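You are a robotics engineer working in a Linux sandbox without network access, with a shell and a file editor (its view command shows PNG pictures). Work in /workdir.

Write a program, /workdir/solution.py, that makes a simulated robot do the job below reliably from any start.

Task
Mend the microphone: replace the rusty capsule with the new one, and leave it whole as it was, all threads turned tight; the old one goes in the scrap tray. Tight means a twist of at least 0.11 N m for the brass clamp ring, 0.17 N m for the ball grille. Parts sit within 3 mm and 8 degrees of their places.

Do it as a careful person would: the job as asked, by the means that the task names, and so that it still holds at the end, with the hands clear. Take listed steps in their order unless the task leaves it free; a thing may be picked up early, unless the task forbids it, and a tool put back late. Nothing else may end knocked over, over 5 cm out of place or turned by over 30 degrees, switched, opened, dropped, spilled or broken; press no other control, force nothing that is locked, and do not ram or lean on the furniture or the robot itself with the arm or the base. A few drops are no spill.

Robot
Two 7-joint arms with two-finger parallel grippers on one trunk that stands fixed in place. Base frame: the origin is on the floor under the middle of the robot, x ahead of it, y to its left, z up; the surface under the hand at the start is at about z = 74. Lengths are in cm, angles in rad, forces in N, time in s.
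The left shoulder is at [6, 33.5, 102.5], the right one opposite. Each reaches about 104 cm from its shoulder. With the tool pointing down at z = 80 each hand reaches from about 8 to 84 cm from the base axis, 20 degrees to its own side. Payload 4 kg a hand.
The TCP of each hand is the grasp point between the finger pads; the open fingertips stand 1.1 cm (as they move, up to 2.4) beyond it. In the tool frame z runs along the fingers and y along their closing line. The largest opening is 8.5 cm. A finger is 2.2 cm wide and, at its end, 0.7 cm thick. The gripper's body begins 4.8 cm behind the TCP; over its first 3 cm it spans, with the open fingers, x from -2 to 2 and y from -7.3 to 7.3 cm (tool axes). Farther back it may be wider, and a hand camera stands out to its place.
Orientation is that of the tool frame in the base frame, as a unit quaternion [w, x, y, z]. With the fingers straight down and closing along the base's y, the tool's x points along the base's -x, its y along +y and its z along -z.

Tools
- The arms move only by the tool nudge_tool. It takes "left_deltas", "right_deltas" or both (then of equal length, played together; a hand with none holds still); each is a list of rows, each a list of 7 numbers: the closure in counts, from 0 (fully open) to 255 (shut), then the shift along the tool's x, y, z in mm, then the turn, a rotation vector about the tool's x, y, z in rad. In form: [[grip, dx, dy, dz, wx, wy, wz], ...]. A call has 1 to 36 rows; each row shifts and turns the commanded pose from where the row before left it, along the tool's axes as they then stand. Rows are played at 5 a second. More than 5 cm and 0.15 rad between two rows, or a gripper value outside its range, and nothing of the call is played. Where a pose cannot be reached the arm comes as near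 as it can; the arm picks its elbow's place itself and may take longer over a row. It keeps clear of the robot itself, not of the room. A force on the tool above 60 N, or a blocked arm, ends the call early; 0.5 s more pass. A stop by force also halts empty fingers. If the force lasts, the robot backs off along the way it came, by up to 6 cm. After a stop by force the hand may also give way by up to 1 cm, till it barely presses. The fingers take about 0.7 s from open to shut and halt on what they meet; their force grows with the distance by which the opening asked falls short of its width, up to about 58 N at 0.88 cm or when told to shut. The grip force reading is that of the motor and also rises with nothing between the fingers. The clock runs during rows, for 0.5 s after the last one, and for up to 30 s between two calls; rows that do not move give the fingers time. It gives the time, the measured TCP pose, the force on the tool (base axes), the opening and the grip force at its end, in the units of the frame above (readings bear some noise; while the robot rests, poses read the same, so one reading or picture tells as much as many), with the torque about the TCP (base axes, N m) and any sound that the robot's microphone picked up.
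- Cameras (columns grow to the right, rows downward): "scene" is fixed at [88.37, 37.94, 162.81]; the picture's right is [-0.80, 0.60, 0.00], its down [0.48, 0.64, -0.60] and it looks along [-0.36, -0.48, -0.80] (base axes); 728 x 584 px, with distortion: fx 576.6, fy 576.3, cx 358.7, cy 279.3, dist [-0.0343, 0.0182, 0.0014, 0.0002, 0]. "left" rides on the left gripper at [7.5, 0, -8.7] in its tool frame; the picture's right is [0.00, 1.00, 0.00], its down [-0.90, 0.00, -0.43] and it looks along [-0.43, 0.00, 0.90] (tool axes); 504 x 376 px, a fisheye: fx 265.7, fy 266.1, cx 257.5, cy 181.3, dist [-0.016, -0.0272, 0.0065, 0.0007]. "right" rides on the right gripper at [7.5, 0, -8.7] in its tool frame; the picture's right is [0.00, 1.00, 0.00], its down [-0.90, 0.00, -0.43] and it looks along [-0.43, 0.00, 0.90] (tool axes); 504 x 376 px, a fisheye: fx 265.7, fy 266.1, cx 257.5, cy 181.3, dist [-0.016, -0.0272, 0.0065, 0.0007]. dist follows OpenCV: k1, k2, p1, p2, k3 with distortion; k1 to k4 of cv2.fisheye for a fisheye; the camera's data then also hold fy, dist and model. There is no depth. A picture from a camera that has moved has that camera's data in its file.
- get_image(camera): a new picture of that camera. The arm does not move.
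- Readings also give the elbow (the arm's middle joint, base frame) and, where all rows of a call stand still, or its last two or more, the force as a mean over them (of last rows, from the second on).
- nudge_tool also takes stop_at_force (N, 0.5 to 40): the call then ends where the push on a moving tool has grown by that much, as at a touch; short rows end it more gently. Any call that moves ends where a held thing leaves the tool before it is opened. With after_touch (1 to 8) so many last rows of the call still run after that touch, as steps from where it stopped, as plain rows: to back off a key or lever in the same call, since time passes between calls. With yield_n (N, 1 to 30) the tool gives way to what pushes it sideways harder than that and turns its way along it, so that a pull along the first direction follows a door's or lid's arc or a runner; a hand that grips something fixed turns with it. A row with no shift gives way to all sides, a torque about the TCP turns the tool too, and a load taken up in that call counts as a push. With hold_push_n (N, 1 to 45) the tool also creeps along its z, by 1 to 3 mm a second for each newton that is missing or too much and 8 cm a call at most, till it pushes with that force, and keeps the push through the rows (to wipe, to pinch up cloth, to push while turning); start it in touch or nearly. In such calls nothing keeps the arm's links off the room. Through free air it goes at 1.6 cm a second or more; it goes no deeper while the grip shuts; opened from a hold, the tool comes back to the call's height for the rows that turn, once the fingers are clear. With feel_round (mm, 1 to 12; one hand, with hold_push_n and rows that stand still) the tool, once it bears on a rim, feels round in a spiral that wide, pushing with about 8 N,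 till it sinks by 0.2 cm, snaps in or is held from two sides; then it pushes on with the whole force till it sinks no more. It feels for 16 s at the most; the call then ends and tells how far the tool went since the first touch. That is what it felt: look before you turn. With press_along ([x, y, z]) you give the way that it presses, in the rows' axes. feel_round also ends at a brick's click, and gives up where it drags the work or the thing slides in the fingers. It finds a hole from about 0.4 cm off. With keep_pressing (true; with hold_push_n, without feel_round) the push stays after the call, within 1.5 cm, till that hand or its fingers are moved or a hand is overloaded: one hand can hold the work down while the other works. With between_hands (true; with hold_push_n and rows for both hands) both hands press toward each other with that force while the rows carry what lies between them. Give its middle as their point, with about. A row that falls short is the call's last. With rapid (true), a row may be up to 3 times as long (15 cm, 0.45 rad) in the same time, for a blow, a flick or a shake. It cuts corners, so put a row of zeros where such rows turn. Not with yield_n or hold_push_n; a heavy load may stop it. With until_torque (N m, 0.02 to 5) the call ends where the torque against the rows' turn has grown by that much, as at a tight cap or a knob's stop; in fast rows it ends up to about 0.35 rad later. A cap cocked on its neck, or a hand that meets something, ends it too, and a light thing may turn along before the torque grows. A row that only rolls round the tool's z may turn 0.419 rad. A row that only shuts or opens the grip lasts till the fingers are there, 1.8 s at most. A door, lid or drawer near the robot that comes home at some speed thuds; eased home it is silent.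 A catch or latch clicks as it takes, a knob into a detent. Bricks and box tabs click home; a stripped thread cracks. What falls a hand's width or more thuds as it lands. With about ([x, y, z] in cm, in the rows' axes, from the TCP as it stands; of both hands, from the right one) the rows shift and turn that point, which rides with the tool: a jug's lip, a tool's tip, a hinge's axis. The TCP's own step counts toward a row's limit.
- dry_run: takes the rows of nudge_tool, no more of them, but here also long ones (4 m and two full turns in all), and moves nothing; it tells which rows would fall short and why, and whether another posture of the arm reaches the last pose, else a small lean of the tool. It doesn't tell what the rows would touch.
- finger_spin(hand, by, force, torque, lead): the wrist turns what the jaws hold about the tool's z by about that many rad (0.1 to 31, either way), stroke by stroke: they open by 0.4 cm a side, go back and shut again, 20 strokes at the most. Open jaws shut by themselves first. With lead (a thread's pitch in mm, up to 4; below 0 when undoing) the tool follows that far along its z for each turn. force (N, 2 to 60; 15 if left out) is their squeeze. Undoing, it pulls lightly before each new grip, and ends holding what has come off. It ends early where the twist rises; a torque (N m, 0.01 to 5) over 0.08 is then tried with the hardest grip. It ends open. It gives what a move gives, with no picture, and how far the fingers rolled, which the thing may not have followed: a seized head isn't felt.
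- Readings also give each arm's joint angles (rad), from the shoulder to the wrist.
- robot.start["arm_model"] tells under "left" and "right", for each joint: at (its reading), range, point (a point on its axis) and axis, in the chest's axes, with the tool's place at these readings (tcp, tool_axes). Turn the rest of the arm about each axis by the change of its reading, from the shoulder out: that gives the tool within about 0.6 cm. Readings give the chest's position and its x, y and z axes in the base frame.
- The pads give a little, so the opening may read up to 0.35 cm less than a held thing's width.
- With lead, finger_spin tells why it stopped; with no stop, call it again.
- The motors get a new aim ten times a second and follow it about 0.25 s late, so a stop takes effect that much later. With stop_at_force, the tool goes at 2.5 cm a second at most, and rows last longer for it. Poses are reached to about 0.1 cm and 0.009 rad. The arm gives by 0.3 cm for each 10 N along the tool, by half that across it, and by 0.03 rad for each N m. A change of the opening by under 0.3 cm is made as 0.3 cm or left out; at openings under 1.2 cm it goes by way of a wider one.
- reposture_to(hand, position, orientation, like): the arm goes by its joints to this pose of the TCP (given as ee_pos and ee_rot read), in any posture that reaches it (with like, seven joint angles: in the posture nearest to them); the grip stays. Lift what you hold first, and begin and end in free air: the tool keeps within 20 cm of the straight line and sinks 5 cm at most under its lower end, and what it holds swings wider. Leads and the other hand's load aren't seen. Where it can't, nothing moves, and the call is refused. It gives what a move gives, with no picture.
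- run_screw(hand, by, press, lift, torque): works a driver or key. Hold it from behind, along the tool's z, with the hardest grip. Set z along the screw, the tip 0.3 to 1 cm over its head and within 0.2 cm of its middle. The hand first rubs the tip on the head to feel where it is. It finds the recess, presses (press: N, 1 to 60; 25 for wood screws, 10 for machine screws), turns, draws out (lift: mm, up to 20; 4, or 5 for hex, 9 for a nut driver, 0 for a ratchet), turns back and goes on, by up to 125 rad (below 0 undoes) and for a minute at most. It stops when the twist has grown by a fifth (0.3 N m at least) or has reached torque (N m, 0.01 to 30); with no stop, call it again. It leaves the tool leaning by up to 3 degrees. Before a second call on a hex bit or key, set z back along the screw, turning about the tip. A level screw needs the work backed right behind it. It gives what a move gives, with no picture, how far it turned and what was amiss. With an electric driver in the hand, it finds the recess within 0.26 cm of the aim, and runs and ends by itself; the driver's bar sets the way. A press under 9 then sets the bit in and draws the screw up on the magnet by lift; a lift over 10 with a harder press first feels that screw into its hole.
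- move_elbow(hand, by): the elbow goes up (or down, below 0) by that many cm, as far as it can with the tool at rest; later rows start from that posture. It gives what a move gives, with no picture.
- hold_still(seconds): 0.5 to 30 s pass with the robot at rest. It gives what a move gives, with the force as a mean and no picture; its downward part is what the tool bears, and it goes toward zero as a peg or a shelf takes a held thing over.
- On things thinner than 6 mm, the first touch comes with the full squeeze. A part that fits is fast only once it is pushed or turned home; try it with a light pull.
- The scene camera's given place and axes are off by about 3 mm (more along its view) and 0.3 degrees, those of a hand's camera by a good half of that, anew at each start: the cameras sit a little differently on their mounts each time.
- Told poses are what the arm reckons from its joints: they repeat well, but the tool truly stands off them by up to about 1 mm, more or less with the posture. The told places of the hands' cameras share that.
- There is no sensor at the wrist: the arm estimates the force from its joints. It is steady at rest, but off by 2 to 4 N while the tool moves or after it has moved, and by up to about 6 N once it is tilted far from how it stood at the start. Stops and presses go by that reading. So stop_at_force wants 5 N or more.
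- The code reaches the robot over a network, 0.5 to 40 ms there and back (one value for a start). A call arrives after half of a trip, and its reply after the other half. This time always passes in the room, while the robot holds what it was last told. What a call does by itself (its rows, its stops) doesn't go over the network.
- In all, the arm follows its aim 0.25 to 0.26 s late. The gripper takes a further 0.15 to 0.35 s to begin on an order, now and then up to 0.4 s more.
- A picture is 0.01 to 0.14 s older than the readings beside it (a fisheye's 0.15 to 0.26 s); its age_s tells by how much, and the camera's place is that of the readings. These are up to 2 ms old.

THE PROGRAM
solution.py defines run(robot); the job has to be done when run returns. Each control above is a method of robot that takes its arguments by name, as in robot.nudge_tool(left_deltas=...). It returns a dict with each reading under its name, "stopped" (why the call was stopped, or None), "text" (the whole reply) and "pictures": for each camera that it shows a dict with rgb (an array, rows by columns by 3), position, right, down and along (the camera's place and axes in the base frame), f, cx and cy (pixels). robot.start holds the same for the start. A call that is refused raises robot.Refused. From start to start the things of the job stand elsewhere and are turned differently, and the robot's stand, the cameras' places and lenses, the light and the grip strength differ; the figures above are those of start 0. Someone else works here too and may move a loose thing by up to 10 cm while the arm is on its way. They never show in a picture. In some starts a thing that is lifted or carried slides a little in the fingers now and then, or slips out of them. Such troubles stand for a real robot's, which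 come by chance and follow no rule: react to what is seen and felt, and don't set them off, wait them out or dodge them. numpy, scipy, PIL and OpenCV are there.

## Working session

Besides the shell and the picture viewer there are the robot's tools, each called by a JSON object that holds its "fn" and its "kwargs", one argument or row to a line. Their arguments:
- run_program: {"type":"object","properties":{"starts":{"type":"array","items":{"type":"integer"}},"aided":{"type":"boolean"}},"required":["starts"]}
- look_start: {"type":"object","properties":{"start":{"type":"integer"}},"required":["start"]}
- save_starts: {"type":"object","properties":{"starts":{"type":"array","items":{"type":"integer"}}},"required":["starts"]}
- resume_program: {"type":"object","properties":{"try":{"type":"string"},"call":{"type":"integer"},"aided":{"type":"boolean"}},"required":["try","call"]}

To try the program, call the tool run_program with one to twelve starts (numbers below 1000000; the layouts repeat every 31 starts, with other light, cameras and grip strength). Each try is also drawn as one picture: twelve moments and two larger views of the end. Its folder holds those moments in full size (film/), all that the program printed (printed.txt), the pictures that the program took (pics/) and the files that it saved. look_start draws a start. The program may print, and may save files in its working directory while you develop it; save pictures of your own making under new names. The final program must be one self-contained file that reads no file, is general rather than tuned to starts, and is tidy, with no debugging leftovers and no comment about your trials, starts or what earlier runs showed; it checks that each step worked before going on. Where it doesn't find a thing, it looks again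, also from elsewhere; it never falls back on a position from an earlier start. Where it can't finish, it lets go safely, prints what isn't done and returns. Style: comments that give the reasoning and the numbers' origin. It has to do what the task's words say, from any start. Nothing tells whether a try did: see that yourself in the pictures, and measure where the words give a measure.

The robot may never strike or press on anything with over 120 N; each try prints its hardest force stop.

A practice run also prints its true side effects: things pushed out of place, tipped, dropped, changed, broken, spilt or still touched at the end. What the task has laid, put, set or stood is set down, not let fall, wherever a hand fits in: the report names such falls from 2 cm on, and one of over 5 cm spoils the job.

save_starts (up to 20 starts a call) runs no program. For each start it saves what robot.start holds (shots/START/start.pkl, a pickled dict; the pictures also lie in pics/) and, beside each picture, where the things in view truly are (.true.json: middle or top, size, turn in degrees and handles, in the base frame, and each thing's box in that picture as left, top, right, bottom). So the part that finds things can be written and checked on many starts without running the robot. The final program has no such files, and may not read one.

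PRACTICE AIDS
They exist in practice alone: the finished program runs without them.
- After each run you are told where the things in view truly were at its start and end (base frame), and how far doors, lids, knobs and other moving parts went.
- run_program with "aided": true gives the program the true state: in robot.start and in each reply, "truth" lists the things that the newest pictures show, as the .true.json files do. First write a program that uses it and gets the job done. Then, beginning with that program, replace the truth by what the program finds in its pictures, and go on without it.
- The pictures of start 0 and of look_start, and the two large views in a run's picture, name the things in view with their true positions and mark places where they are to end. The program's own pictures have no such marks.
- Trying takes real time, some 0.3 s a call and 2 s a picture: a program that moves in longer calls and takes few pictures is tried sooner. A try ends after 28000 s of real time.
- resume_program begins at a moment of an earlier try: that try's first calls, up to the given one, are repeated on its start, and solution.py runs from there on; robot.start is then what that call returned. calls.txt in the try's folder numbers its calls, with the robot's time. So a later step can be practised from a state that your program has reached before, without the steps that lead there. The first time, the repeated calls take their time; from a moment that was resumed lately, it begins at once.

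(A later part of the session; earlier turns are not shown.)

{"fn": "run_program", "kwargs": {
  "starts": [235,231,214,220,233,234,238,240,242,243,244,245],
  "aided": true
}}

```text
start 235: the program ran to its end; ended at 437 s after 217 calls; force stops 0; side effects: none; picture: runs/038_start235/film.png
truly, at the start (base frame, cm): new capsule middle [57.1, -10.9, 76.7], turned 87.0 degrees; ball grille middle [59.0, 6.0, 89.7], turned 90.0 degrees; scrap tray top [58.6, 28.0, 74.4], turned 120.0 degrees; microphone leaflet middle [37.3, 17.2, 87.3], turned 86.0 degrees; capsule block middle [57.1, -10.9, 74.9], turned 87.0 degrees; microphone handle middle [59.0, 6.0, 82.0], turned 90.0 degrees; service stand middle [59.0, 6.0, 76.8], turned 90.0 degrees; scrap tray middle [58.6, 28.0, 75.2], turned 120.0 degrees
truly, at the end (base frame, cm): ball grille middle [59.0, 6.0, 89.7], turned 3.0 degrees; rusty capsule middle [56.7, 27.7, 75.5], turned 140.0 degrees; scrap tray top [58.6, 28.1, 74.4], turned 120.0 degrees; microphone handle middle [59.0, 6.0, 82.0], turned 87.0 degrees; capsule block middle [57.1, -11.0, 74.9], turned 87.0 degrees; service stand middle [59.0, 6.0, 76.8], turned 90.0 degrees; microphone leaflet middle [37.3, 17.2, 87.3], turned 86.0 degrees; scrap tray middle [58.6, 28.1, 75.2], turned 120.0 degrees
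The clamp ring is tight: 0.22 N m after 12.6 rad.
The ball grille is tight: 0.40 N m after 15.9 rad.
The microphone is mended.
real 2449 s, cpu 5 s

start 231: the program ran to its end; ended at 480 s after 226 calls; force stops 0; side effects: none; picture: runs/038_start231/film.png
truly, at the start (base frame, cm): new capsule middle [57.8, -13.1, 76.7], turned 118.0 degrees; ball grille middle [59.0, 6.0, 89.7], turned 90.0 degrees; scrap tray top [62.5, 30.0, 74.4], turned 86.0 degrees; microphone leaflet middle [38.5, 11.8, 87.3], turned 81.0 degrees; microphone handle middle [59.0, 6.0, 82.0], turned 90.0 degrees; capsule block middle [57.8, -13.1, 74.9], turned 118.0 degrees; service stand middle [59.0, 6.0, 76.8], turned 90.0 degrees; scrap tray middle [62.5, 30.0, 75.2], turned 86.0 degrees
truly, at the end (base frame, cm): ball grille middle [59.0, 6.0, 89.7], turned 10.0 degrees; rusty capsule middle [59.6, 30.0, 75.5], turned 141.0 degrees; scrap tray top [62.5, 30.1, 74.4], turned 86.0 degrees; microphone handle middle [59.0, 6.0, 82.0], turned 89.0 degrees; capsule block middle [57.9, -13.1, 74.9], turned 118.0 degrees; service stand middle [59.0, 6.0, 76.8], turned 90.0 degrees; microphone leaflet middle [38.5, 11.8, 87.3], turned 81.0 degrees; scrap tray middle [62.5, 30.1, 75.2], turned 86.0 degrees
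The clamp ring is tight: 0.42 N m after 12.8 rad.
The ball grille is tight: 0.30 N m after 15.8 rad.
The microphone is mended.
real 2625 s, cpu 5 s

start 214: the program ran to its end; ended at 479 s after 237 calls; force stops 0; side effects: none; picture: runs/038_start214/film.png
truly, at the start (base frame, cm): new capsule middle [60.9, -21.5, 76.7], turned 72.0 degrees; ball grille middle [64.0, -4.0, 89.7], turned 90.0 degrees; scrap tray top [68.6, 12.6, 74.4], turned 72.0 degrees; microphone leaflet middle [43.9, -2.9, 87.3], turned 94.0 degrees; microphone handle middle [64.0, -4.0, 82.0], turned 90.0 degrees; capsule block middle [60.9, -21.5, 74.9], turned 72.0 degrees; scrap tray middle [68.6, 12.6, 75.2], turned 72.0 degrees; service stand middle [64.0, -4.0, 76.8], turned 90.0 degrees
truly, at the end (base frame, cm): ball grille middle [64.0, -4.0, 89.7], turned 23.0 degrees; rusty capsule middle [68.5, 12.7, 76.2], turned 90.0 degrees; scrap tray top [68.6, 12.7, 74.4], turned 72.0 degrees; microphone handle middle [64.0, -4.0, 82.0], turned 90.0 degrees; capsule block middle [60.9, -21.5, 74.9], turned 72.0 degrees; service stand middle [64.1, -4.0, 76.8], turned 90.0 degrees; microphone leaflet middle [43.9, -2.9, 87.3], turned 94.0 degrees; scrap tray middle [68.6, 12.7, 75.2], turned 72.0 degrees
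The clamp ring is tight: 0.36 N m after 12.6 rad.
The ball grille is tight: 0.34 N m after 15.6 rad.
The microphone is mended.
real 2591 s, cpu 5 s

start 220: the program ran to its end; ended at 477 s after 239 calls; force stops 0; side effects: none; picture: runs/038_start220/film.png
truly, at the start (base frame, cm): new capsule middle [62.2, -28.2, 76.7], turned 71.0 degrees; ball grille middle [59.0, -9.0, 89.7], turned 90.0 degrees; scrap tray top [61.9, 16.6, 74.4], turned 68.0 degrees; microphone leaflet middle [38.3, -4.9, 87.3], turned 85.0 degrees; microphone handle middle [59.0, -9.0, 82.0], turned 90.0 degrees; capsule block middle [62.2, -28.2, 74.9], turned 71.0 degrees; scrap tray middle [61.9, 16.6, 75.2], turned 68.0 degrees; service stand middle [59.0, -9.0, 76.8], turned 90.0 degrees
truly, at the end (base frame, cm): ball grille middle [59.0, -9.0, 89.7], turned -93.0 degrees; rusty capsule middle [61.7, 16.6, 76.2], turned 90.0 degrees; scrap tray top [62.0, 16.6, 74.4], turned 68.0 degrees; microphone handle middle [59.0, -9.0, 82.0], turned 84.0 degrees; service stand middle [59.0, -9.0, 76.8], turned 90.0 degrees; capsule block middle [62.2, -28.2, 74.9], turned 71.0 degrees; microphone leaflet middle [38.3, -4.9, 87.3], turned 85.0 degrees
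The clamp ring is tight: 0.26 N m after 12.8 rad.
The ball grille is tight: 0.32 N m after 16.1 rad.
The microphone is mended.
real 2505 s, cpu 5 s

start 233: the program ran to its end; ended at 507 s after 240 calls; force stops 0; side effects: none; picture: runs/038_start233/film.png
truly, at the start (base frame, cm): new capsule middle [60.0, -24.6, 76.7], turned 111.0 degrees; ball grille middle [59.0, -4.0, 89.7], turned 90.0 degrees; scrap tray top [52.7, 11.8, 74.4], turned 75.0 degrees; microphone leaflet middle [32.6, -5.9, 87.3], turned 90.0 degrees; scrap tray middle [52.7, 11.8, 75.2], turned 75.0 degrees; microphone handle middle [59.0, -4.0, 82.0], turned 90.0 degrees; capsule block middle [60.0, -24.6, 74.9], turned 111.0 degrees; service stand middle [59.0, -4.0, 76.8], turned 90.0 degrees
truly, at the end (base frame, cm): 
Trouble: the right arm stopped in row 5 (right hand): the held thing left the tool; the commanded pose is now the measured one.
Trouble: the right arm stopped in row 4 (right hand): the held thing left the tool; the commanded pose is now the measured one.
Trouble: the clamp ring doesn't go down.
Trouble: the clamp ring doesn't go down.
Trouble: the clamp ring doesn't go down.
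Trouble: the clamp ring doesn't go down.
Not done: fitting the clamp ring, fitting the pop filter, fitting the ball grille, leaving the microphone in its stand.
real 2856 s, cpu 7 s

start 234: the program ran to its end; ended at 486 s after 247 calls; force stops 0; side effects: none; picture: runs/038_start234/film.png
truly, at the start (base frame, cm): new capsule middle [63.8, -15.8, 76.7], turned 97.0 degrees; ball grille middle [59.0, -4.0, 89.7], turned 90.0 degrees; scrap tray top [60.8, 12.9, 74.4], turned 129.0 degrees; microphone leaflet middle [36.9, 1.4, 87.3], turned 98.0 degrees; microphone handle middle [59.0, -4.0, 82.0], turned 90.0 degrees; scrap tray middle [60.8, 12.9, 75.2], turned 129.0 degrees; service stand middle [59.0, -4.0, 76.8], turned 90.0 degrees
truly, at the end (base frame, cm): ball grille middle [59.0, -3.9, 89.7], turned -57.0 degrees; rusty capsule middle [60.5, 12.9, 76.2], turned 91.0 degrees; scrap tray top [60.9, 13.0, 74.4], turned 129.0 degrees; microphone handle middle [59.0, -3.9, 82.0], turned 92.0 degrees; capsule block middle [63.8, -15.9, 74.9], turned 97.0 degrees; service stand middle [59.0, -4.0, 76.8], turned 89.0 degrees; microphone leaflet middle [36.9, 1.4, 87.3], turned 98.0 degrees; scrap tray middle [60.9, 13.0, 75.2], turned 129.0 degrees
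The clamp ring is tight: 0.39 N m after 12.8 rad.
Trouble: the pop filter isn't where it was.
The ball grille is tight: 0.31 N m after 15.6 rad.
The microphone is mended.
real 2630 s, cpu 5 s

start 238: the program ran to its end; ended at 449 s after 219 calls; force stops 0; side effects: none; picture: runs/038_start238/film.png
truly, at the start (base frame, cm): new capsule middle [62.3, -10.7, 76.7], turned 70.0 degrees; ball grille middle [64.0, 6.0, 89.7], turned 90.0 degrees; scrap tray top [64.4, 29.5, 74.4], turned 77.0 degrees; microphone leaflet middle [40.6, 9.0, 87.3], turned 81.0 degrees; microphone handle middle [64.0, 6.0, 82.0], turned 90.0 degrees; scrap tray middle [64.4, 29.5, 75.2], turned 77.0 degrees; capsule block middle [62.3, -10.7, 74.9], turned 70.0 degrees; service stand middle [64.0, 6.0, 76.8], turned 90.0 degrees
truly, at the end (base frame, cm): ball grille middle [64.1, 6.0, 89.7], turned 30.0 degrees; rusty capsule middle [62.4, 28.9, 75.5], turned 151.0 degrees; scrap tray top [64.4, 29.5, 74.4], turned 77.0 degrees; microphone handle middle [64.1, 6.0, 82.0], turned 90.0 degrees; capsule block middle [62.3, -10.7, 74.9], turned 70.0 degrees; service stand middle [64.0, 6.0, 76.8], turned 90.0 degrees; microphone leaflet middle [40.6, 9.0, 87.3], turned 81.0 degrees; scrap tray middle [64.4, 29.5, 75.2], turned 77.0 degrees
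The clamp ring is tight: 0.29 N m after 12.6 rad.
The ball grille is tight: 0.29 N m after 15.8 rad.
The microphone is mended.
real 2445 s, cpu 5 s

start 240: the program ran to its end; ended at 483 s after 243 calls; force stops 0; side effects: none; picture: runs/038_start240/film.png
truly, at the start (base frame, cm): new capsule middle [68.8, -27.1, 76.7], turned 109.0 degrees; ball grille middle [64.0, -14.0, 89.7], turned 90.0 degrees; scrap tray top [65.6, 3.2, 74.4], turned 75.0 degrees; microphone leaflet middle [40.3, -20.2, 87.3], turned 92.0 degrees; microphone handle middle [64.0, -14.0, 82.0], turned 90.0 degrees; scrap tray middle [65.6, 3.2, 75.2], turned 75.0 degrees
truly, at the end (base frame, cm): ball grille middle [64.0, -14.0, 89.7], turned -53.0 degrees; rusty capsule middle [65.4, 3.3, 76.2], turned 91.0 degrees; scrap tray top [65.6, 3.3, 74.4], turned 75.0 degrees; microphone handle middle [64.0, -14.0, 82.0], turned 91.0 degrees; capsule block middle [68.7, -27.1, 74.9], turned 109.0 degrees; service stand middle [64.0, -14.0, 76.8], turned 90.0 degrees; microphone leaflet middle [40.3, -20.2, 87.3], turned 92.0 degrees; scrap tray middle [65.6, 3.3, 75.2], turned 75.0 degrees
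Trouble: the clamp ring isn't where it was.
The clamp ring is tight: 0.24 N m after 12.6 rad.
The ball grille is tight: 0.30 N m after 15.8 rad.
The microphone is mended.
real 2582 s, cpu 5 s

start 242: the program ran to its end; ended at 449 s after 227 calls; force stops 0; side effects: none; picture: runs/038_start242/film.png
truly, at the start (base frame, cm): new capsule middle [63.6, -6.3, 76.7], turned 84.0 degrees; ball grille middle [59.0, 6.0, 89.7], turned 90.0 degrees; scrap tray top [52.2, 25.6, 74.4], turned 95.0 degrees; microphone leaflet middle [33.0, -7.0, 87.3], turned 89.0 degrees; microphone handle middle [59.0, 6.0, 82.0], turned 90.0 degrees; scrap tray middle [52.2, 25.6, 75.2], turned 95.0 degrees; capsule block middle [63.6, -6.3, 74.9], turned 84.0 degrees; service stand middle [59.0, 6.0, 76.8], turned 90.0 degrees
truly, at the end (base frame, cm): ball grille middle [59.0, 6.0, 89.7], turned 11.0 degrees; rusty capsule middle [51.9, 25.8, 76.2], turned 91.0 degrees; scrap tray top [52.2, 25.7, 74.4], turned 95.0 degrees; microphone handle middle [59.0, 6.0, 82.0], turned 90.0 degrees; capsule block middle [63.6, -6.3, 74.9], turned 84.0 degrees; service stand middle [59.0, 6.0, 76.8], turned 90.0 degrees; microphone leaflet middle [33.0, -7.0, 87.3], turned 89.0 degrees; scrap tray middle [52.2, 25.7, 75.2], turned 95.0 degrees
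The clamp ring is tight: 0.40 N m after 12.8 rad.
The ball grille is tight: 0.29 N m after 15.8 rad.
The microphone is mended.
real 2378 s, cpu 5 s

start 243: the program ran to its end; ended at 474 s after 241 calls; force stops 0; side effects: none; picture: runs/038_start243/film.png
truly, at the start (base frame, cm): new capsule middle [60.1, -16.7, 76.7], turned 81.0 degrees; ball grille middle [59.0, 1.0, 89.7], turned 90.0 degrees; scrap tray top [63.6, 17.9, 74.4], turned 115.0 degrees; microphone leaflet middle [37.8, 10.2, 87.3], turned 97.0 degrees; microphone handle middle [59.0, 1.0, 82.0], turned 90.0 degrees; capsule block middle [60.1, -16.7, 74.9], turned 81.0 degrees
truly, at the end (base frame, cm): ball grille middle [59.0, 1.0, 89.7], turned 0.0 degrees; rusty capsule middle [63.3, 17.8, 76.2], turned 97.0 degrees; scrap tray top [63.6, 17.9, 74.4], turned 115.0 degrees; microphone handle middle [59.0, 1.0, 82.0], turned 90.0 degrees; capsule block middle [60.1, -16.7, 74.9], turned 81.0 degrees; service stand middle [59.0, 1.0, 76.8], turned 90.0 degrees; microphone leaflet middle [37.8, 10.2, 87.3], turned 97.0 degrees; scrap tray middle [63.6, 17.9, 75.2], turned 115.0 degrees
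Trouble: the right arm stopped in row 1 (right hand): the held thing left the tool; the commanded pose is now the measured one.
The clamp ring is tight: 0.22 N m after 12.6 rad.
The ball grille is tight: 0.30 N m after 15.8 rad.
The microphone is mended.
real 2545 s, cpu 6 s

start 244: the program ran to its end; ended at 482 s after 236 calls; force stops 0; side effects: none; picture: runs/038_start244/film.png
truly, at the start (base frame, cm): new capsule middle [57.5, -28.4, 76.7], turned 68.0 degrees; ball grille middle [59.0, -9.0, 89.7], turned 90.0 degrees; scrap tray top [59.9, 7.9, 74.4], turned 78.0 degrees; microphone leaflet middle [40.6, -6.8, 87.3], turned 90.0 degrees; microphone handle middle [59.0, -9.0, 82.0], turned 90.0 degrees
truly, at the end (base frame, cm): ball grille middle [59.0, -9.0, 89.7], turned -64.0 degrees; rusty capsule middle [59.7, 7.9, 76.2], turned 91.0 degrees; scrap tray top [59.9, 8.0, 74.4], turned 78.0 degrees; microphone handle middle [59.0, -9.0, 82.0], turned 90.0 degrees; service stand middle [59.0, -9.0, 76.8], turned 90.0 degrees; capsule block middle [57.5, -28.4, 74.9], turned 68.0 degrees; microphone leaflet middle [40.6, -6.8, 87.3], turned 90.0 degrees; scrap tray middle [59.9, 8.0, 75.2], turned 78.0 degrees
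The clamp ring is tight: 0.20 N m after 12.6 rad.
The ball grille is tight: 0.30 N m after 15.8 rad.
The microphone is mended.
real 2555 s, cpu 5 s

start 245: the program ran to its end; ended at 476 s after 243 calls; force stops 0; side effects: none; picture: runs/038_start245/film.png
truly, at the start (base frame, cm): new capsule middle [60.9, -21.5, 76.7], turned 72.0 degrees; ball grille middle [64.0, -4.0, 89.7], turned 90.0 degrees; scrap tray top [68.6, 12.6, 74.4], turned 72.0 degrees; microphone leaflet middle [43.9, -2.9, 87.3], turned 94.0 degrees; microphone handle middle [64.0, -4.0, 82.0], turned 90.0 degrees; capsule block middle [60.9, -21.5, 74.9], turned 72.0 degrees; service stand middle [64.0, -4.0, 76.8], turned 90.0 degrees
truly, at the end (base frame, cm): ball grille middle [64.0, -4.0, 89.7], turned -59.0 degrees; rusty capsule middle [68.4, 12.7, 76.2], turned 90.0 degrees; scrap tray top [68.6, 12.7, 74.4], turned 72.0 degrees; microphone handle middle [64.0, -4.0, 82.0], turned 90.0 degrees; capsule block middle [60.9, -21.5, 74.9], turned 73.0 degrees; service stand middle [64.0, -4.0, 76.8], turned 90.0 degrees; microphone leaflet middle [42.8, -2.4, 87.3], turned 91.0 degrees; scrap tray middle [68.6, 12.7, 75.2], turned 72.0 degrees
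Trouble: the clamp ring isn't where it was.
The clamp ring is tight: 0.30 N m after 12.9 rad.
The ball grille is tight: 0.47 N m after 15.8 rad.
The microphone is mended.
real 2555 s, cpu 6 s
```

```bash
cd /workdir; ls; cat mk.sh; wc -l src/*; cat runs/038_start233/printed.txt | head -50
```

```text
__pycache__
dev
keep
mk.sh
pics
runs
shots
solution.py
src
src_v0
src_v1
src_v2
start0
v
#!/bin/bash
# mk.sh [extra dev files]: builds solution.py from src/
cat src/[a-z]_*.py "$@" > solution.py; python3 -m py_compile solution.py
   79 src/a_head.py
  195 src/b_view.py
  157 src/c_arm.py
  552 src/d_job.py
  983 total
Trouble: the right arm stopped in row 5 (right hand): the held thing left the tool; the commanded pose is now the measured one.
Trouble: the right arm stopped in row 4 (right hand): the held thing left the tool; the commanded pose is now the measured one.
Trouble: the clamp ring doesn't go down.
Trouble: the clamp ring doesn't go down.
Trouble: the clamp ring doesn't go down.
Trouble: the clamp ring doesn't go down.
Not done: fitting the clamp ring, fitting the pop filter, fitting the ball grille, leaving the microphone in its stand.
real 2856 s, cpu 7 s
```

```bash
cd /workdir; cat src/a_head.py src/b_view.py
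```

```text
"""Replace the capsule of a vocal microphone that stands in a service stand.

The handle sits loose in its stand, so the left hand holds it from the side while the right hand
works from above: grille, pop filter and clamp ring come off and are parked on the table, the rusty
capsule goes to the scrap tray, the new one is pushed home, and the parts go back in reverse order.
Lengths are in cm and in the base frame, angles in rad, forces in N, twists in N m.
"""
import time
from collections import namedtuple

import cv2
import numpy as np
from scipy.spatial.transform import Rotation

TABLE = 74.0
UP = np.array([0.0, 0.0, 1.0])


def rot(vector):
    return Rotation.from_rotvec(vector).as_matrix()


def rotvec(matrix):
    return Rotation.from_matrix(matrix).as_rotvec()


def at(xy, z):
    return np.array([xy[0], xy[1], z], float)


def length(v):
    return float(np.linalg.norm(v))


def unit(v):
    return v / length(v)


# A shape is a list of point sets: first its body, of which the silhouette shows, then sharp circles
# on its top. Heights count from its foot. All sizes were measured in the hand cameras' pictures.
def round_shape(outline, circles=()):
    a = np.linspace(0, 2 * np.pi, 48, endpoint=False)
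    return [np.vstack([np.c_[r * np.cos(a), r * np.sin(a), 0 * a + h] for r, h in rings])
            for rings in [outline] + [[circle] for circle in circles]]


def box_shape(x, y, z):
    return [np.array([[i * x, j * y, k * z] for i in (-0.5, 0.5) for j in (-0.5, 0.5) for k in (0, 1)])]


# A thing is found by its colour, the width of its patch in a plan of the table, and the least score
# that tells it from look-alikes. A part also has its seat (the height of its foot on the microphone)
# and its hold, the height of the TCP over its foot. The fingertips reach 2.4 cm beyond the TCP, so
# these holds keep them 0.2 cm over the ring's foot and the capsule's flange, and 0.7 cm over the foot
# of the filter, which sits on a ring of its own width.
class Thing:
    def __init__(self, name, shape, colour, width, least, seat=None, hold=None):
        self.name, self.shape, self.colour, self.width, self.least = name, shape, colour, width, least
        self.seat, self.hold, self.height = seat, hold, shape[0][:, 2].max()


BALL = [(2.5 * np.cos(a), 3.25 + 2.5 * np.sin(a)) for a in np.radians([-45, -25, 25, 45, 65, 85])]
GRILLE = Thing("ball grille", round_shape([(2.03, 0), (2.05, 1.3), (2.56, 3.0), (2.56, 3.5)] + BALL, [(1.75, 5.27)]),
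               "steel", 5.15, 0.24, seat=86.8, hold=3.3)
FILTER = Thing("pop filter", round_shape([(1.6, 0), (1.6, 2.3), (1.4, 2.7)]), "black", 3.17, 0.5, seat=89.0, hold=3.1)
RING = Thing("clamp ring", round_shape([(1.55, 0), (1.55, 1.35)], [(1.03, 1.35)]), "brass", 3.17, 0.5, seat=87.6, hold=2.6)
CAPSULE = round_shape([(0.58, 0), (1.17, 0.9), (1.17, 1.2), (0.98, 3.5), (0.9, 3.6)], [(0.91, 3.6)])
OLD = Thing("rusty capsule", CAPSULE, "rust", 1.96, 0.33, seat=87.5, hold=3.85)
NEW = Thing("new capsule", CAPSULE, "gold", 1.96, 0.33, seat=87.5, hold=3.85)
# The bare top of the handle: two threaded steps and the capsule's socket.
NECK = Thing("neck", round_shape([(1.88, 0), (1.88, 0.6), (1.77, 1.35), (1.28, 2.2)], [(0.7, 2.2), (1.28, 2.2), (1.77, 1.35)]),
             "steel", 3.76, 0.33, seat=86.2)
STAND = Thing("stand", round_shape([(5.96, 0), (5.96, 1.4), (5.76, 1.6)]), "black", 10.0, 0.4)  # its foot plate
BLOCK = Thing("wooden block", box_shape(6.0, 6.0, 1.8), "wood", 6.0, 0.4)
TRAY = Thing("scrap tray", box_shape(12.7, 8.7, 2.5), "red", 10.0, 0.6)
IN_BLOCK = TABLE + 0.9  # the foot of the new capsule as it waits in the block
TRAY_FLOOR = TABLE + 0.4


# ---------------------------------------------------------------------------------------- seeing

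CELL = 0.25  # side of a cell in the plans of the table
PLAN = np.stack(np.meshgrid(np.arange(30, 100, CELL), np.arange(-65, 55, CELL), indexing="ij"), -1)

# Where a shape was found, how it is turned, and what share of its lines lie on edges in the picture.
Fit = namedtuple("Fit", "place turn quality")


def disc(radius):
    n = int(radius / CELL)
    return (np.hypot(*np.mgrid[-n:n + 1, -n:n + 1]) <= radius / CELL).astype(np.float32)


def share(mask, outer, inner=0.0):
    """For each cell of a plan, the share of the disc or annulus round it that the mask covers."""
    whole, hole = disc(outer), disc(inner) * (inner > 0)
    total = [cv2.filter2D(mask.astype(np.float32), -1, k, borderType=cv2.BORDER_CONSTANT)
             for k in (whole, hole)]
    return (total[0] - total[1]) / (whole.sum() - hole.sum())


def sample(image, pixels):
    pixels = pixels.astype(np.float32)
    return cv2.remap(np.asarray(image, np.float32), pixels[..., 0], pixels[..., 1], cv2.INTER_LINEAR)


class View:
    """A picture with its camera. Things are told from the green table top by their colour."""

    def __init__(self, picture, eye=None):
        self.picture = picture
        self.eye = np.array(picture["position"] if eye is None else eye, float)
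        self.axes = np.array([picture["right"], picture["down"], picture["along"]], float)
        rgb = cv2.GaussianBlur(picture["rgb"].astype(np.float32), (0, 0), 0.7)
        # After a square root, the grain is about as strong in dark as in light places.
        down, right = np.gradient(np.sqrt(rgb), axis=(0, 1))
        self.slopes = np.dstack([np.sum(a * b, 2) for a, b in ((right, right), (right, down), (down, down))])
        # Ratios of the channels hold in shadow; the offset keeps the grain of black things small.
        log = np.log(rgb + 12)
        colour = np.dstack([log[..., 0] - log[..., 1], log[..., 1] - log[..., 2], log.mean(2)])
        seen = self.plan(colour)[::4, ::4].reshape(-1, 3)
        green = seen[(seen[:, 0] < -0.12) & (seen[:, 1] > -0.05)]
        # Each picture has its own cast and exposure, so all colours count from the table's.
        table = np.median(green, 0) if len(green) > 50 else np.array([-0.3, 0.15, 4.9])
        redder, yellower, lighter = np.moveaxis(colour - table, 2, 0)
        self.table = (np.abs(redder) < 0.16) & (np.abs(yellower) < 0.14) & (lighter > -0.85)
        self.colours = {name: mask & ~self.table for name, mask in dict(
            black=(lighter < -0.45) & (redder < 0.55) & (yellower < 0.15),
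            red=(redder > 0.7) & (yellower < 0.25),
            wood=(redder > 0.15) & (redder < 0.9) & (yellower > -0.03) & (lighter > -0.5),
            brass=yellower > 0.15,
            gold=(yellower > 0.27) & (lighter > -0.25),
            rust=(redder > 0.4) & (yellower > 0.1),
            steel=(redder < 0.55) & (yellower < 0.05) & (lighter > -0.45)).items()}
        # Bare metal mirrors the table and has dark holes; closing the mask fills those in.
        self.colours["steel"] = cv2.morphologyEx(self.colours["steel"].astype(np.uint8), cv2.MORPH_CLOSE,
                                                 disc(1.25).astype(np.uint8))

    def project(self, points):
        x, y, z = np.moveaxis((points - self.eye) @ self.axes.T, -1, 0)
        k = self.picture["dist"]
        if self.picture["model"] == "fisheye":
            r = np.hypot(x, y) + 1e-9
            t = np.arctan2(r, z)
            s = t * np.polyval([k[3], k[2], k[1], k[0], 1], t * t) / r
            u, v, valid = x * s, y * s, t < 1.05  # beyond this angle the lens shows black
        else:
            valid = z > 1
            x, y = x / np.maximum(z, 1), y / np.maximum(z, 1)
            q = x * x + y * y
            s = np.polyval([k[4], k[1], k[0], 1], q)
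            u = x * s + 2 * k[2] * x * y + k[3] * (q + 2 * x * x)
            v = y * s + k[2] * (q + 2 * y * y) + 2 * k[3] * x * y
        pixels = np.stack([self.picture["f"] * u + self.picture["cx"],
                           self.picture["fy"] * v + self.picture["cy"]], -1)
        return np.where(valid[..., None], pixels, -1e4)

    def plan(self, image, z=TABLE):
        """The image as it would look from straight above, if all it shows lay at height z."""
        return sample(image, self.project(np.dstack([PLAN, np.full(PLAN.shape[:2], z)])))

    def contour(self, points, count):
        """Evenly spaced points on the silhouette of a convex body, with pixels and outward normals."""
        rays = points - self.eye
        along = unit(rays.mean(0))
        across = unit(np.cross(self.axes[1], along))
        flat = np.c_[rays @ across, rays @ np.cross(along, across)] / (rays @ along)[:, None]
        hull = cv2.convexHull((1000 * flat).astype(np.float32), returnPoints=False).ravel()
        hull = np.r_[hull, hull[0]]
        way = np.r_[0, np.cumsum(np.linalg.norm(np.diff(flat[hull], axis=0), axis=1))]
        stops = (np.arange(count) + 0.5) / count * way[-1]
        rim, ahead, behind = (np.stack([np.interp((stops + d * way[-1]) % way[-1], way, c)
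                                        for c in points[hull].T], -1) for d in (0, 0.004, -0.004))
        pixels = self.project(rim)
        normals = (self.project(ahead) - self.project(behind))[:, ::-1] * [1, -1]
        normals /= np.linalg.norm(normals, axis=1, keepdims=True) + 1e-9
        return rim, pixels, normals * np.sign(np.sum(normals * (pixels - pixels.mean(0))))

    def lines(self, shape, place, turn):
        """Points along all lines of a shape, with pixels, normals and whether they are on its silhouette."""
        lines = [self.contour(points @ turn.T + place, 36 if i else 72) for i, points in enumerate(shape)]
        rim, pixels, normals = (np.vstack(values) for values in zip(*lines))
        return rim, pixels, normals, np.arange(len(rim)) < 72

    def edge(self, pixels, normals, outer):
        """How steep the picture is along the normals, and how well (0 to 1) that fits a thing's edge.

        The grain makes slopes of up to 0.2, a clear edge 0.7 or more. A slope across the normal is
        a sign of texture, and a silhouette counts in full only where the table begins.
        """
        xx, xy, yy = np.moveaxis(sample(self.slopes, pixels), -1, 0)
        x, y = normals[:, :1], normals[:, 1:]
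        square = np.clip(x * x * xx + 2 * x * y * xy + y * y * yy, 0, xx + yy)
        along, across = np.sqrt(square), np.sqrt(xx + yy - square)
        begins = sample(self.table, pixels + 2.5 * normals[:, None]) - sample(self.table, pixels - 2.5 * normals[:, None])
        return along, np.clip((along - across - 0.15) / 0.5, 0, 1) * np.where(outer[:, None] & (begins < 0.4), 0.4, 1)

    def fit(self, shape, place, turn=np.eye(3), reach=0.8, spin=False, lift=False):
        """Slide a shape sideways till its lines lie on edges; if asked, also spin it about the vertical or lift it."""
        place = np.array(place, float)
        scale = self.picture["f"] / length(place + turn @ shape[0].mean(0) - self.eye)  # pixels a cm
        rim, pixels, normals, outer = self.lines(shape, place, turn)
        if pixels.min() < -1e3:
            return Fit(place, turn, 0.0)
        # First the best of all shifts within reach, so that a texture or a neighbour can't mislead.
        grid = np.linspace(-reach, reach, 2 * int(np.clip(reach * scale / 1.2, 2, 20)) + 1)
        shifts = np.stack(np.meshgrid(grid, grid), -1).reshape(-1, 2)
        motion = np.stack([self.project(rim + move) - pixels for move in 0.1 * np.eye(3)[:2]], 1) / 0.1
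        votes = self.edge(pixels[:, None] + shifts @ motion, normals, outer)[1].sum(0)
        place += at(shifts[votes.argmax()], 0)
        # Then least squares on the edges nearby, with ever less weight for stray ones.
        steps = np.arange(-5, 5.1, 0.5)
        for width in [4.0, 3.0, 3.0] * (spin or lift) + [2.0, 1.4, 1.0, 1.0]:
            rim, pixels, normals, outer = self.lines(shape, place, turn)
            slope, weights = self.edge(pixels[:, None] + steps[:, None] * normals[:, None], normals, outer)
            before, slope, after = slope[:, :-2], slope[:, 1:-1], slope[:, 2:]
            weights = weights[:, 1:-1] * ((slope > before) & (slope >= after))
            offsets = steps[1:-1] + 0.25 * np.clip((after - before) / (2 * slope - before - after + 1e-9), -1, 1)
            near = weights / (1 + (offsets / width) ** 2) ** 2
            offset, weight = offsets[np.arange(len(rim)), near.argmax(1)], near.max(1)
            moves = [[1, 0, 0], [0, 1, 0], UP * lift, np.cross(UP, rim - place) * spin]
            rates = np.stack([np.sum((self.project(rim + 0.01 * np.array(move)) - pixels) * normals, 1) / 0.01
                              for move in moves], 1)
            normal = rates.T @ (weight[:, None] * rates) + 0.01 * scale ** 2 * np.eye(4)
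            step = np.linalg.solve(normal, rates.T @ (weight * offset))
            place, turn = place + step[:3], rot(step[3] * UP) @ turn
        return Fit(place, turn, float((weights * (np.abs(offsets) < 1.3)).max(1).mean()))

    def covers(self, mask, points, sizes=(0.2, 0.45, 0.6, 0.7, 0.8, 0.9)):
        """The share that the mask covers of copies of a body's silhouette in these relative sizes."""
        _, pixels, _ = self.contour(points, 24)
        return float(sample(mask, pixels.mean(0) + np.multiply.outer(sizes, pixels - pixels.mean(0))).mean())

    def coloured(self, thing, place, turn=np.eye(3)):
        """The share of a thing's silhouette at that place that has its colour."""
        return self.covers(self.colours[thing.colour], thing.shape[0] @ turn.T + place)

    def spots(self, colour, radius, z, count=4):
        """The likeliest middles of patches of that colour and size, with table round them."""
        score = share(self.plan(self.colours[colour], z), radius)
        score *= share(self.plan(self.table, z), 1.5 * radius + 1.7, 1.5 * radius + 0.7)
        found = []
        while len(found) < count and score.max() > 0.12:
            found.append(PLAN[np.unravel_index(score.argmax(), score.shape)])
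            score[np.linalg.norm(PLAN - found[-1], axis=2) < 2 * radius + 1] = 0
        return found

    def find_tray(self):
        """The rectangle round a red patch of the tray's size; its walls add up to 2 cm, and the fingers may hide a part."""
        red = (self.plan(self.colours["red"], TABLE + TRAY.height / 2) > 0.5).astype(np.uint8)
        for patch in cv2.findContours(red.T.copy(), cv2.RETR_EXTERNAL, cv2.CHAIN_APPROX_SIMPLE)[0]:
            middle, sides, degrees = cv2.minAreaRect(patch)
            filled = cv2.contourArea(patch) / max(1, np.prod(sides))
            if np.abs(CELL * np.sort(sides) - (9.7, 13.7)).max() < 1.8 and filled > TRAY.least:
                yaw = np.radians(degrees + 90 * (sides[0] < sides[1]))
                return Fit(at(PLAN[0, 0] + CELL * np.array(middle), TABLE), rot(yaw * UP), filled)
        return None

    def find(self, thing):
        """The best fit of a thing that stands on the table, or None."""
        if thing is TRAY:
            return self.find_tray()
        shape, radius = thing.shape, thing.width / 2
        best, best_score = None, thing.least
        for xy in self.spots(thing.colour, radius, TABLE + thing.height / 2):
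            for yaw in np.arange(0, np.pi / 2, np.pi / 12) if thing is BLOCK else [0]:
                fit = self.fit(shape, at(xy, TABLE), rot(yaw * UP), 1 + radius / 4, spin=thing is BLOCK)
                alone = self.covers(self.table, shape[0] @ fit.turn.T + fit.place, (1.2, 1.35))
                score = fit.quality * min(1, 2 * self.coloured(thing, fit.place, fit.turn)) * min(1, 1.4 * alone)
                if score > best_score:
                    best, best_score = fit._replace(quality=score), score
        return best
```

```bash
cd /workdir; cat src/c_arm.py
```

```text
# ---------------------------------------------------------------------------------------- moving

DOWN = np.diag([-1.0, 1.0, -1.0])  # the tool's axes with the fingers down, at yaw 0
HAND = 31.0  # from the wrist to the TCP, by the arm's model
REACH = 72.8  # from the shoulder to the wrist; stretched straight it is 73.5
ROLL_END = 2.85  # the wrist rolls 3.05 rad either way
OPEN = 8.5
LIGHT, FIRM, HARD = 18, 30, 200  # grips, in N; the last is more than any gripper has

# The tool is turned by yaw about the vertical and then tipped over by the rotation vector lean; jaws
# is the opening asked for. What a target leaves out stays as it was, but a new place gets its own lean.
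Pose = namedtuple("Pose", "place yaw lean jaws", defaults=[None] * 4)


class Trouble(Exception):
    """A step didn't work out."""


def axes_of(pose):
    return rot(pose.lean) @ rot(pose.yaw * UP) @ DOWN


class Link:
    """The robot with its latest readings, and what it has heard."""

    def __init__(self, robot):
        self.robot, self.now, self.sounds = robot, robot.start, ""
        self.strength = 58.0  # of the grippers; the first hard grip tells the true figure
        self.arms = Arm(self, "left"), Arm(self, "right")

    def call(self, control, **arguments):
        try:
            self.now = getattr(self.robot, control)(**arguments)
        except self.robot.Refused as reason:
            raise Trouble(f"a move was refused: {reason}") from None
        self.sounds += "".join(line for line in self.now["text"].split("\n") if line.startswith("heard"))

    def picture(self, camera):
        time.sleep(0.3)  # a picture is up to 0.26 s old, and has to show the arm at rest
        reply = self.robot.get_image(camera=camera)
        self.now = {**self.now, **reply}
        return reply["pictures"][camera]

    def play(self, paths, **options):
        """Run arms through their lists of poses; True if a touch, a twist or the like ended that early."""
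        for first in range(0, max(map(len, paths.values())), 36):
            batch = {arm: poses[first:first + 36] for arm, poses in paths.items()}
            self.call("nudge_tool", **{f"{arm.side}_deltas": arm.rows(poses) for arm, poses in batch.items()}, **options)
            if self.now["stopped"] or "feel_round" in options:
                # Now the rows of both arms count from where the tools stand.
                for arm in self.arms:
                    arm.aim = min(batch.get(arm) or [arm.aim], key=arm.miss)
                    arm.correct(1.0)
                return True
            for arm, poses in batch.items():
                arm.aim = poses[-1]
        return False


class Arm:
    """One arm. Rows count from the commanded pose, not the measured one, so that pose is kept here."""

    def __init__(self, link, side):
        self.link, self.side = link, side
        self.shoulder = np.array([6.0, 33.0 if side == "left" else -33.0, 102.5])
        self.aim = Pose(self.place, 0.0, np.zeros(3), OPEN)
        self.correct(1.0)

    def reading(self, name):
        return np.array(self.link.now[f"{self.side}_{name}"], float)

    place = property(lambda self: self.reading("ee_pos"))
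    axes = property(lambda self: Rotation.from_quat(np.roll(self.reading("ee_rot"), -1)).as_matrix())
    force = property(lambda self: self.reading("contact_force"))
    twist = property(lambda self: self.reading("torque")[2])
    opening = property(lambda self: float(self.reading("opening")))

    def miss(self, pose):
        return length(self.place - pose.place) + 10 * length(rotvec(self.axes.T @ axes_of(pose)))

    def correct(self, part):
        """Move what is taken for the commanded pose by that part of the way to the measured one."""
        aim = self.aim
        yaw = aim.yaw + rotvec(rot(aim.lean).T @ self.axes @ (rot(aim.yaw * UP) @ DOWN).T)[2]
        measured = self.place, yaw, rotvec(self.axes @ (rot(yaw * UP) @ DOWN).T)
        self.aim = Pose(*(a + part * (b - a) for a, b in zip(aim, measured)), aim.jaws)

    def yaw_at(self, roll):
        """The yaw at which the right wrist stands at this roll."""
        return self.aim.yaw + roll - self.reading("joint angles")[6]

    def lean_for(self, place):
        """The least lean toward the shoulder that brings a place within reach; the farther, the more to spare."""
        out = unit(at(place - self.shoulder, 0))
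        for angle in np.arange(0, 0.95, 0.004):
            lean = angle * np.cross(out, UP)
            if length(place + rot(lean) @ (HAND * UP) - self.shoulder) <= REACH - 5 * angle:
                break
        return lean

    def path(self, targets, step=4.0, roll=0.22):
        """The poses, row by row, on straight lines through the targets."""
        poses, start = [], self.aim
        for end in targets:
            if end.place is not None:
                place = np.array(end.place, float)
                end = end._replace(place=place, lean=self.lean_for(place) if end.lean is None else end.lean)
            end = Pose(*(a if b is None else b for a, b in zip(start, end)))
            way, tip, turn = length(end.place - start.place), length(end.lean - start.lean), abs(end.yaw - start.yaw)
            # A row may turn by 0.15 rad, or by more if it only rolls and shifts by less than 1 mm.
            count = min(max(way / step, (tip + turn) / min(roll, 0.14)), max(way / min(step, 0.09), turn / roll, tip / 0.005))
            count = max(1, int(np.ceil(count - 1e-6)))
            poses += [Pose(*(a + (b - a) * (i + 1) / count for a, b in zip(start[:3], end)), end.jaws)
                      for i in range(count)]
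            start = end
        return poses

    def rows(self, poses):
        return [[float(np.clip(255 * (1 - b.jaws / OPEN), 0, 255)),
                 *np.round(10 * axes_of(a).T @ (b.place - a.place), 6).tolist(),
                 *np.round(rotvec(axes_of(a).T @ axes_of(b)), 7).tolist()]
                for a, b in zip([self.aim] + poses, poses)]

    def play(self, *targets, step=4.0, roll=0.22, **options):
        """A move that may be in touch with something; True if it was stopped."""
        return self.link.play({self: self.path(targets, step, roll)}, **options)

    def go(self, *targets, step=4.0):
        """A move through free air, checked at its end."""
        if self.play(*targets, step=step):
            raise Trouble(f"the {self.side} arm {self.link.now['stopped']}")
        if self.miss(self.aim) > 1.0:
            self.correct(1.0)
            raise Trouble(f"the {self.side} arm fell short")
        self.correct(0.3)  # a little each time, since the readings scatter by half a mm

    def take_posture(self, pose, joints):
        """The start may have the shoulder flipped, with its first joint near the end of its range."""
        turn = np.roll(Rotation.from_matrix(axes_of(pose)).as_quat(), 1)
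        self.link.call("reposture_to", hand=self.side, position=list(pose.place), orientation=turn.tolist(), like=joints)
        self.aim = pose._replace(place=np.array(pose.place, float), jaws=self.aim.jaws)
        self.correct(1.0)

    def raised(self, by):
        return Pose(self.aim.place + by * UP, lean=self.aim.lean)

    def squeeze(self, width, force):
        """The grip begins 0.2 cm under a thing's width and has its whole strength 0.75 cm further on."""
        self.play(Pose(jaws=max(0, width - 0.2 - 0.75 * force / self.link.strength)))
        return self.holds(width)

    def holds(self, width):
        """Empty jaws read under 0.5 N and a rigid thing over 15; foam gives way, with about 5 N a cm."""
        force = self.reading("finger_force")
        return force > 0.75 and -(0.3 if force > 15 else 1.3) < self.opening - width < 0.3
```

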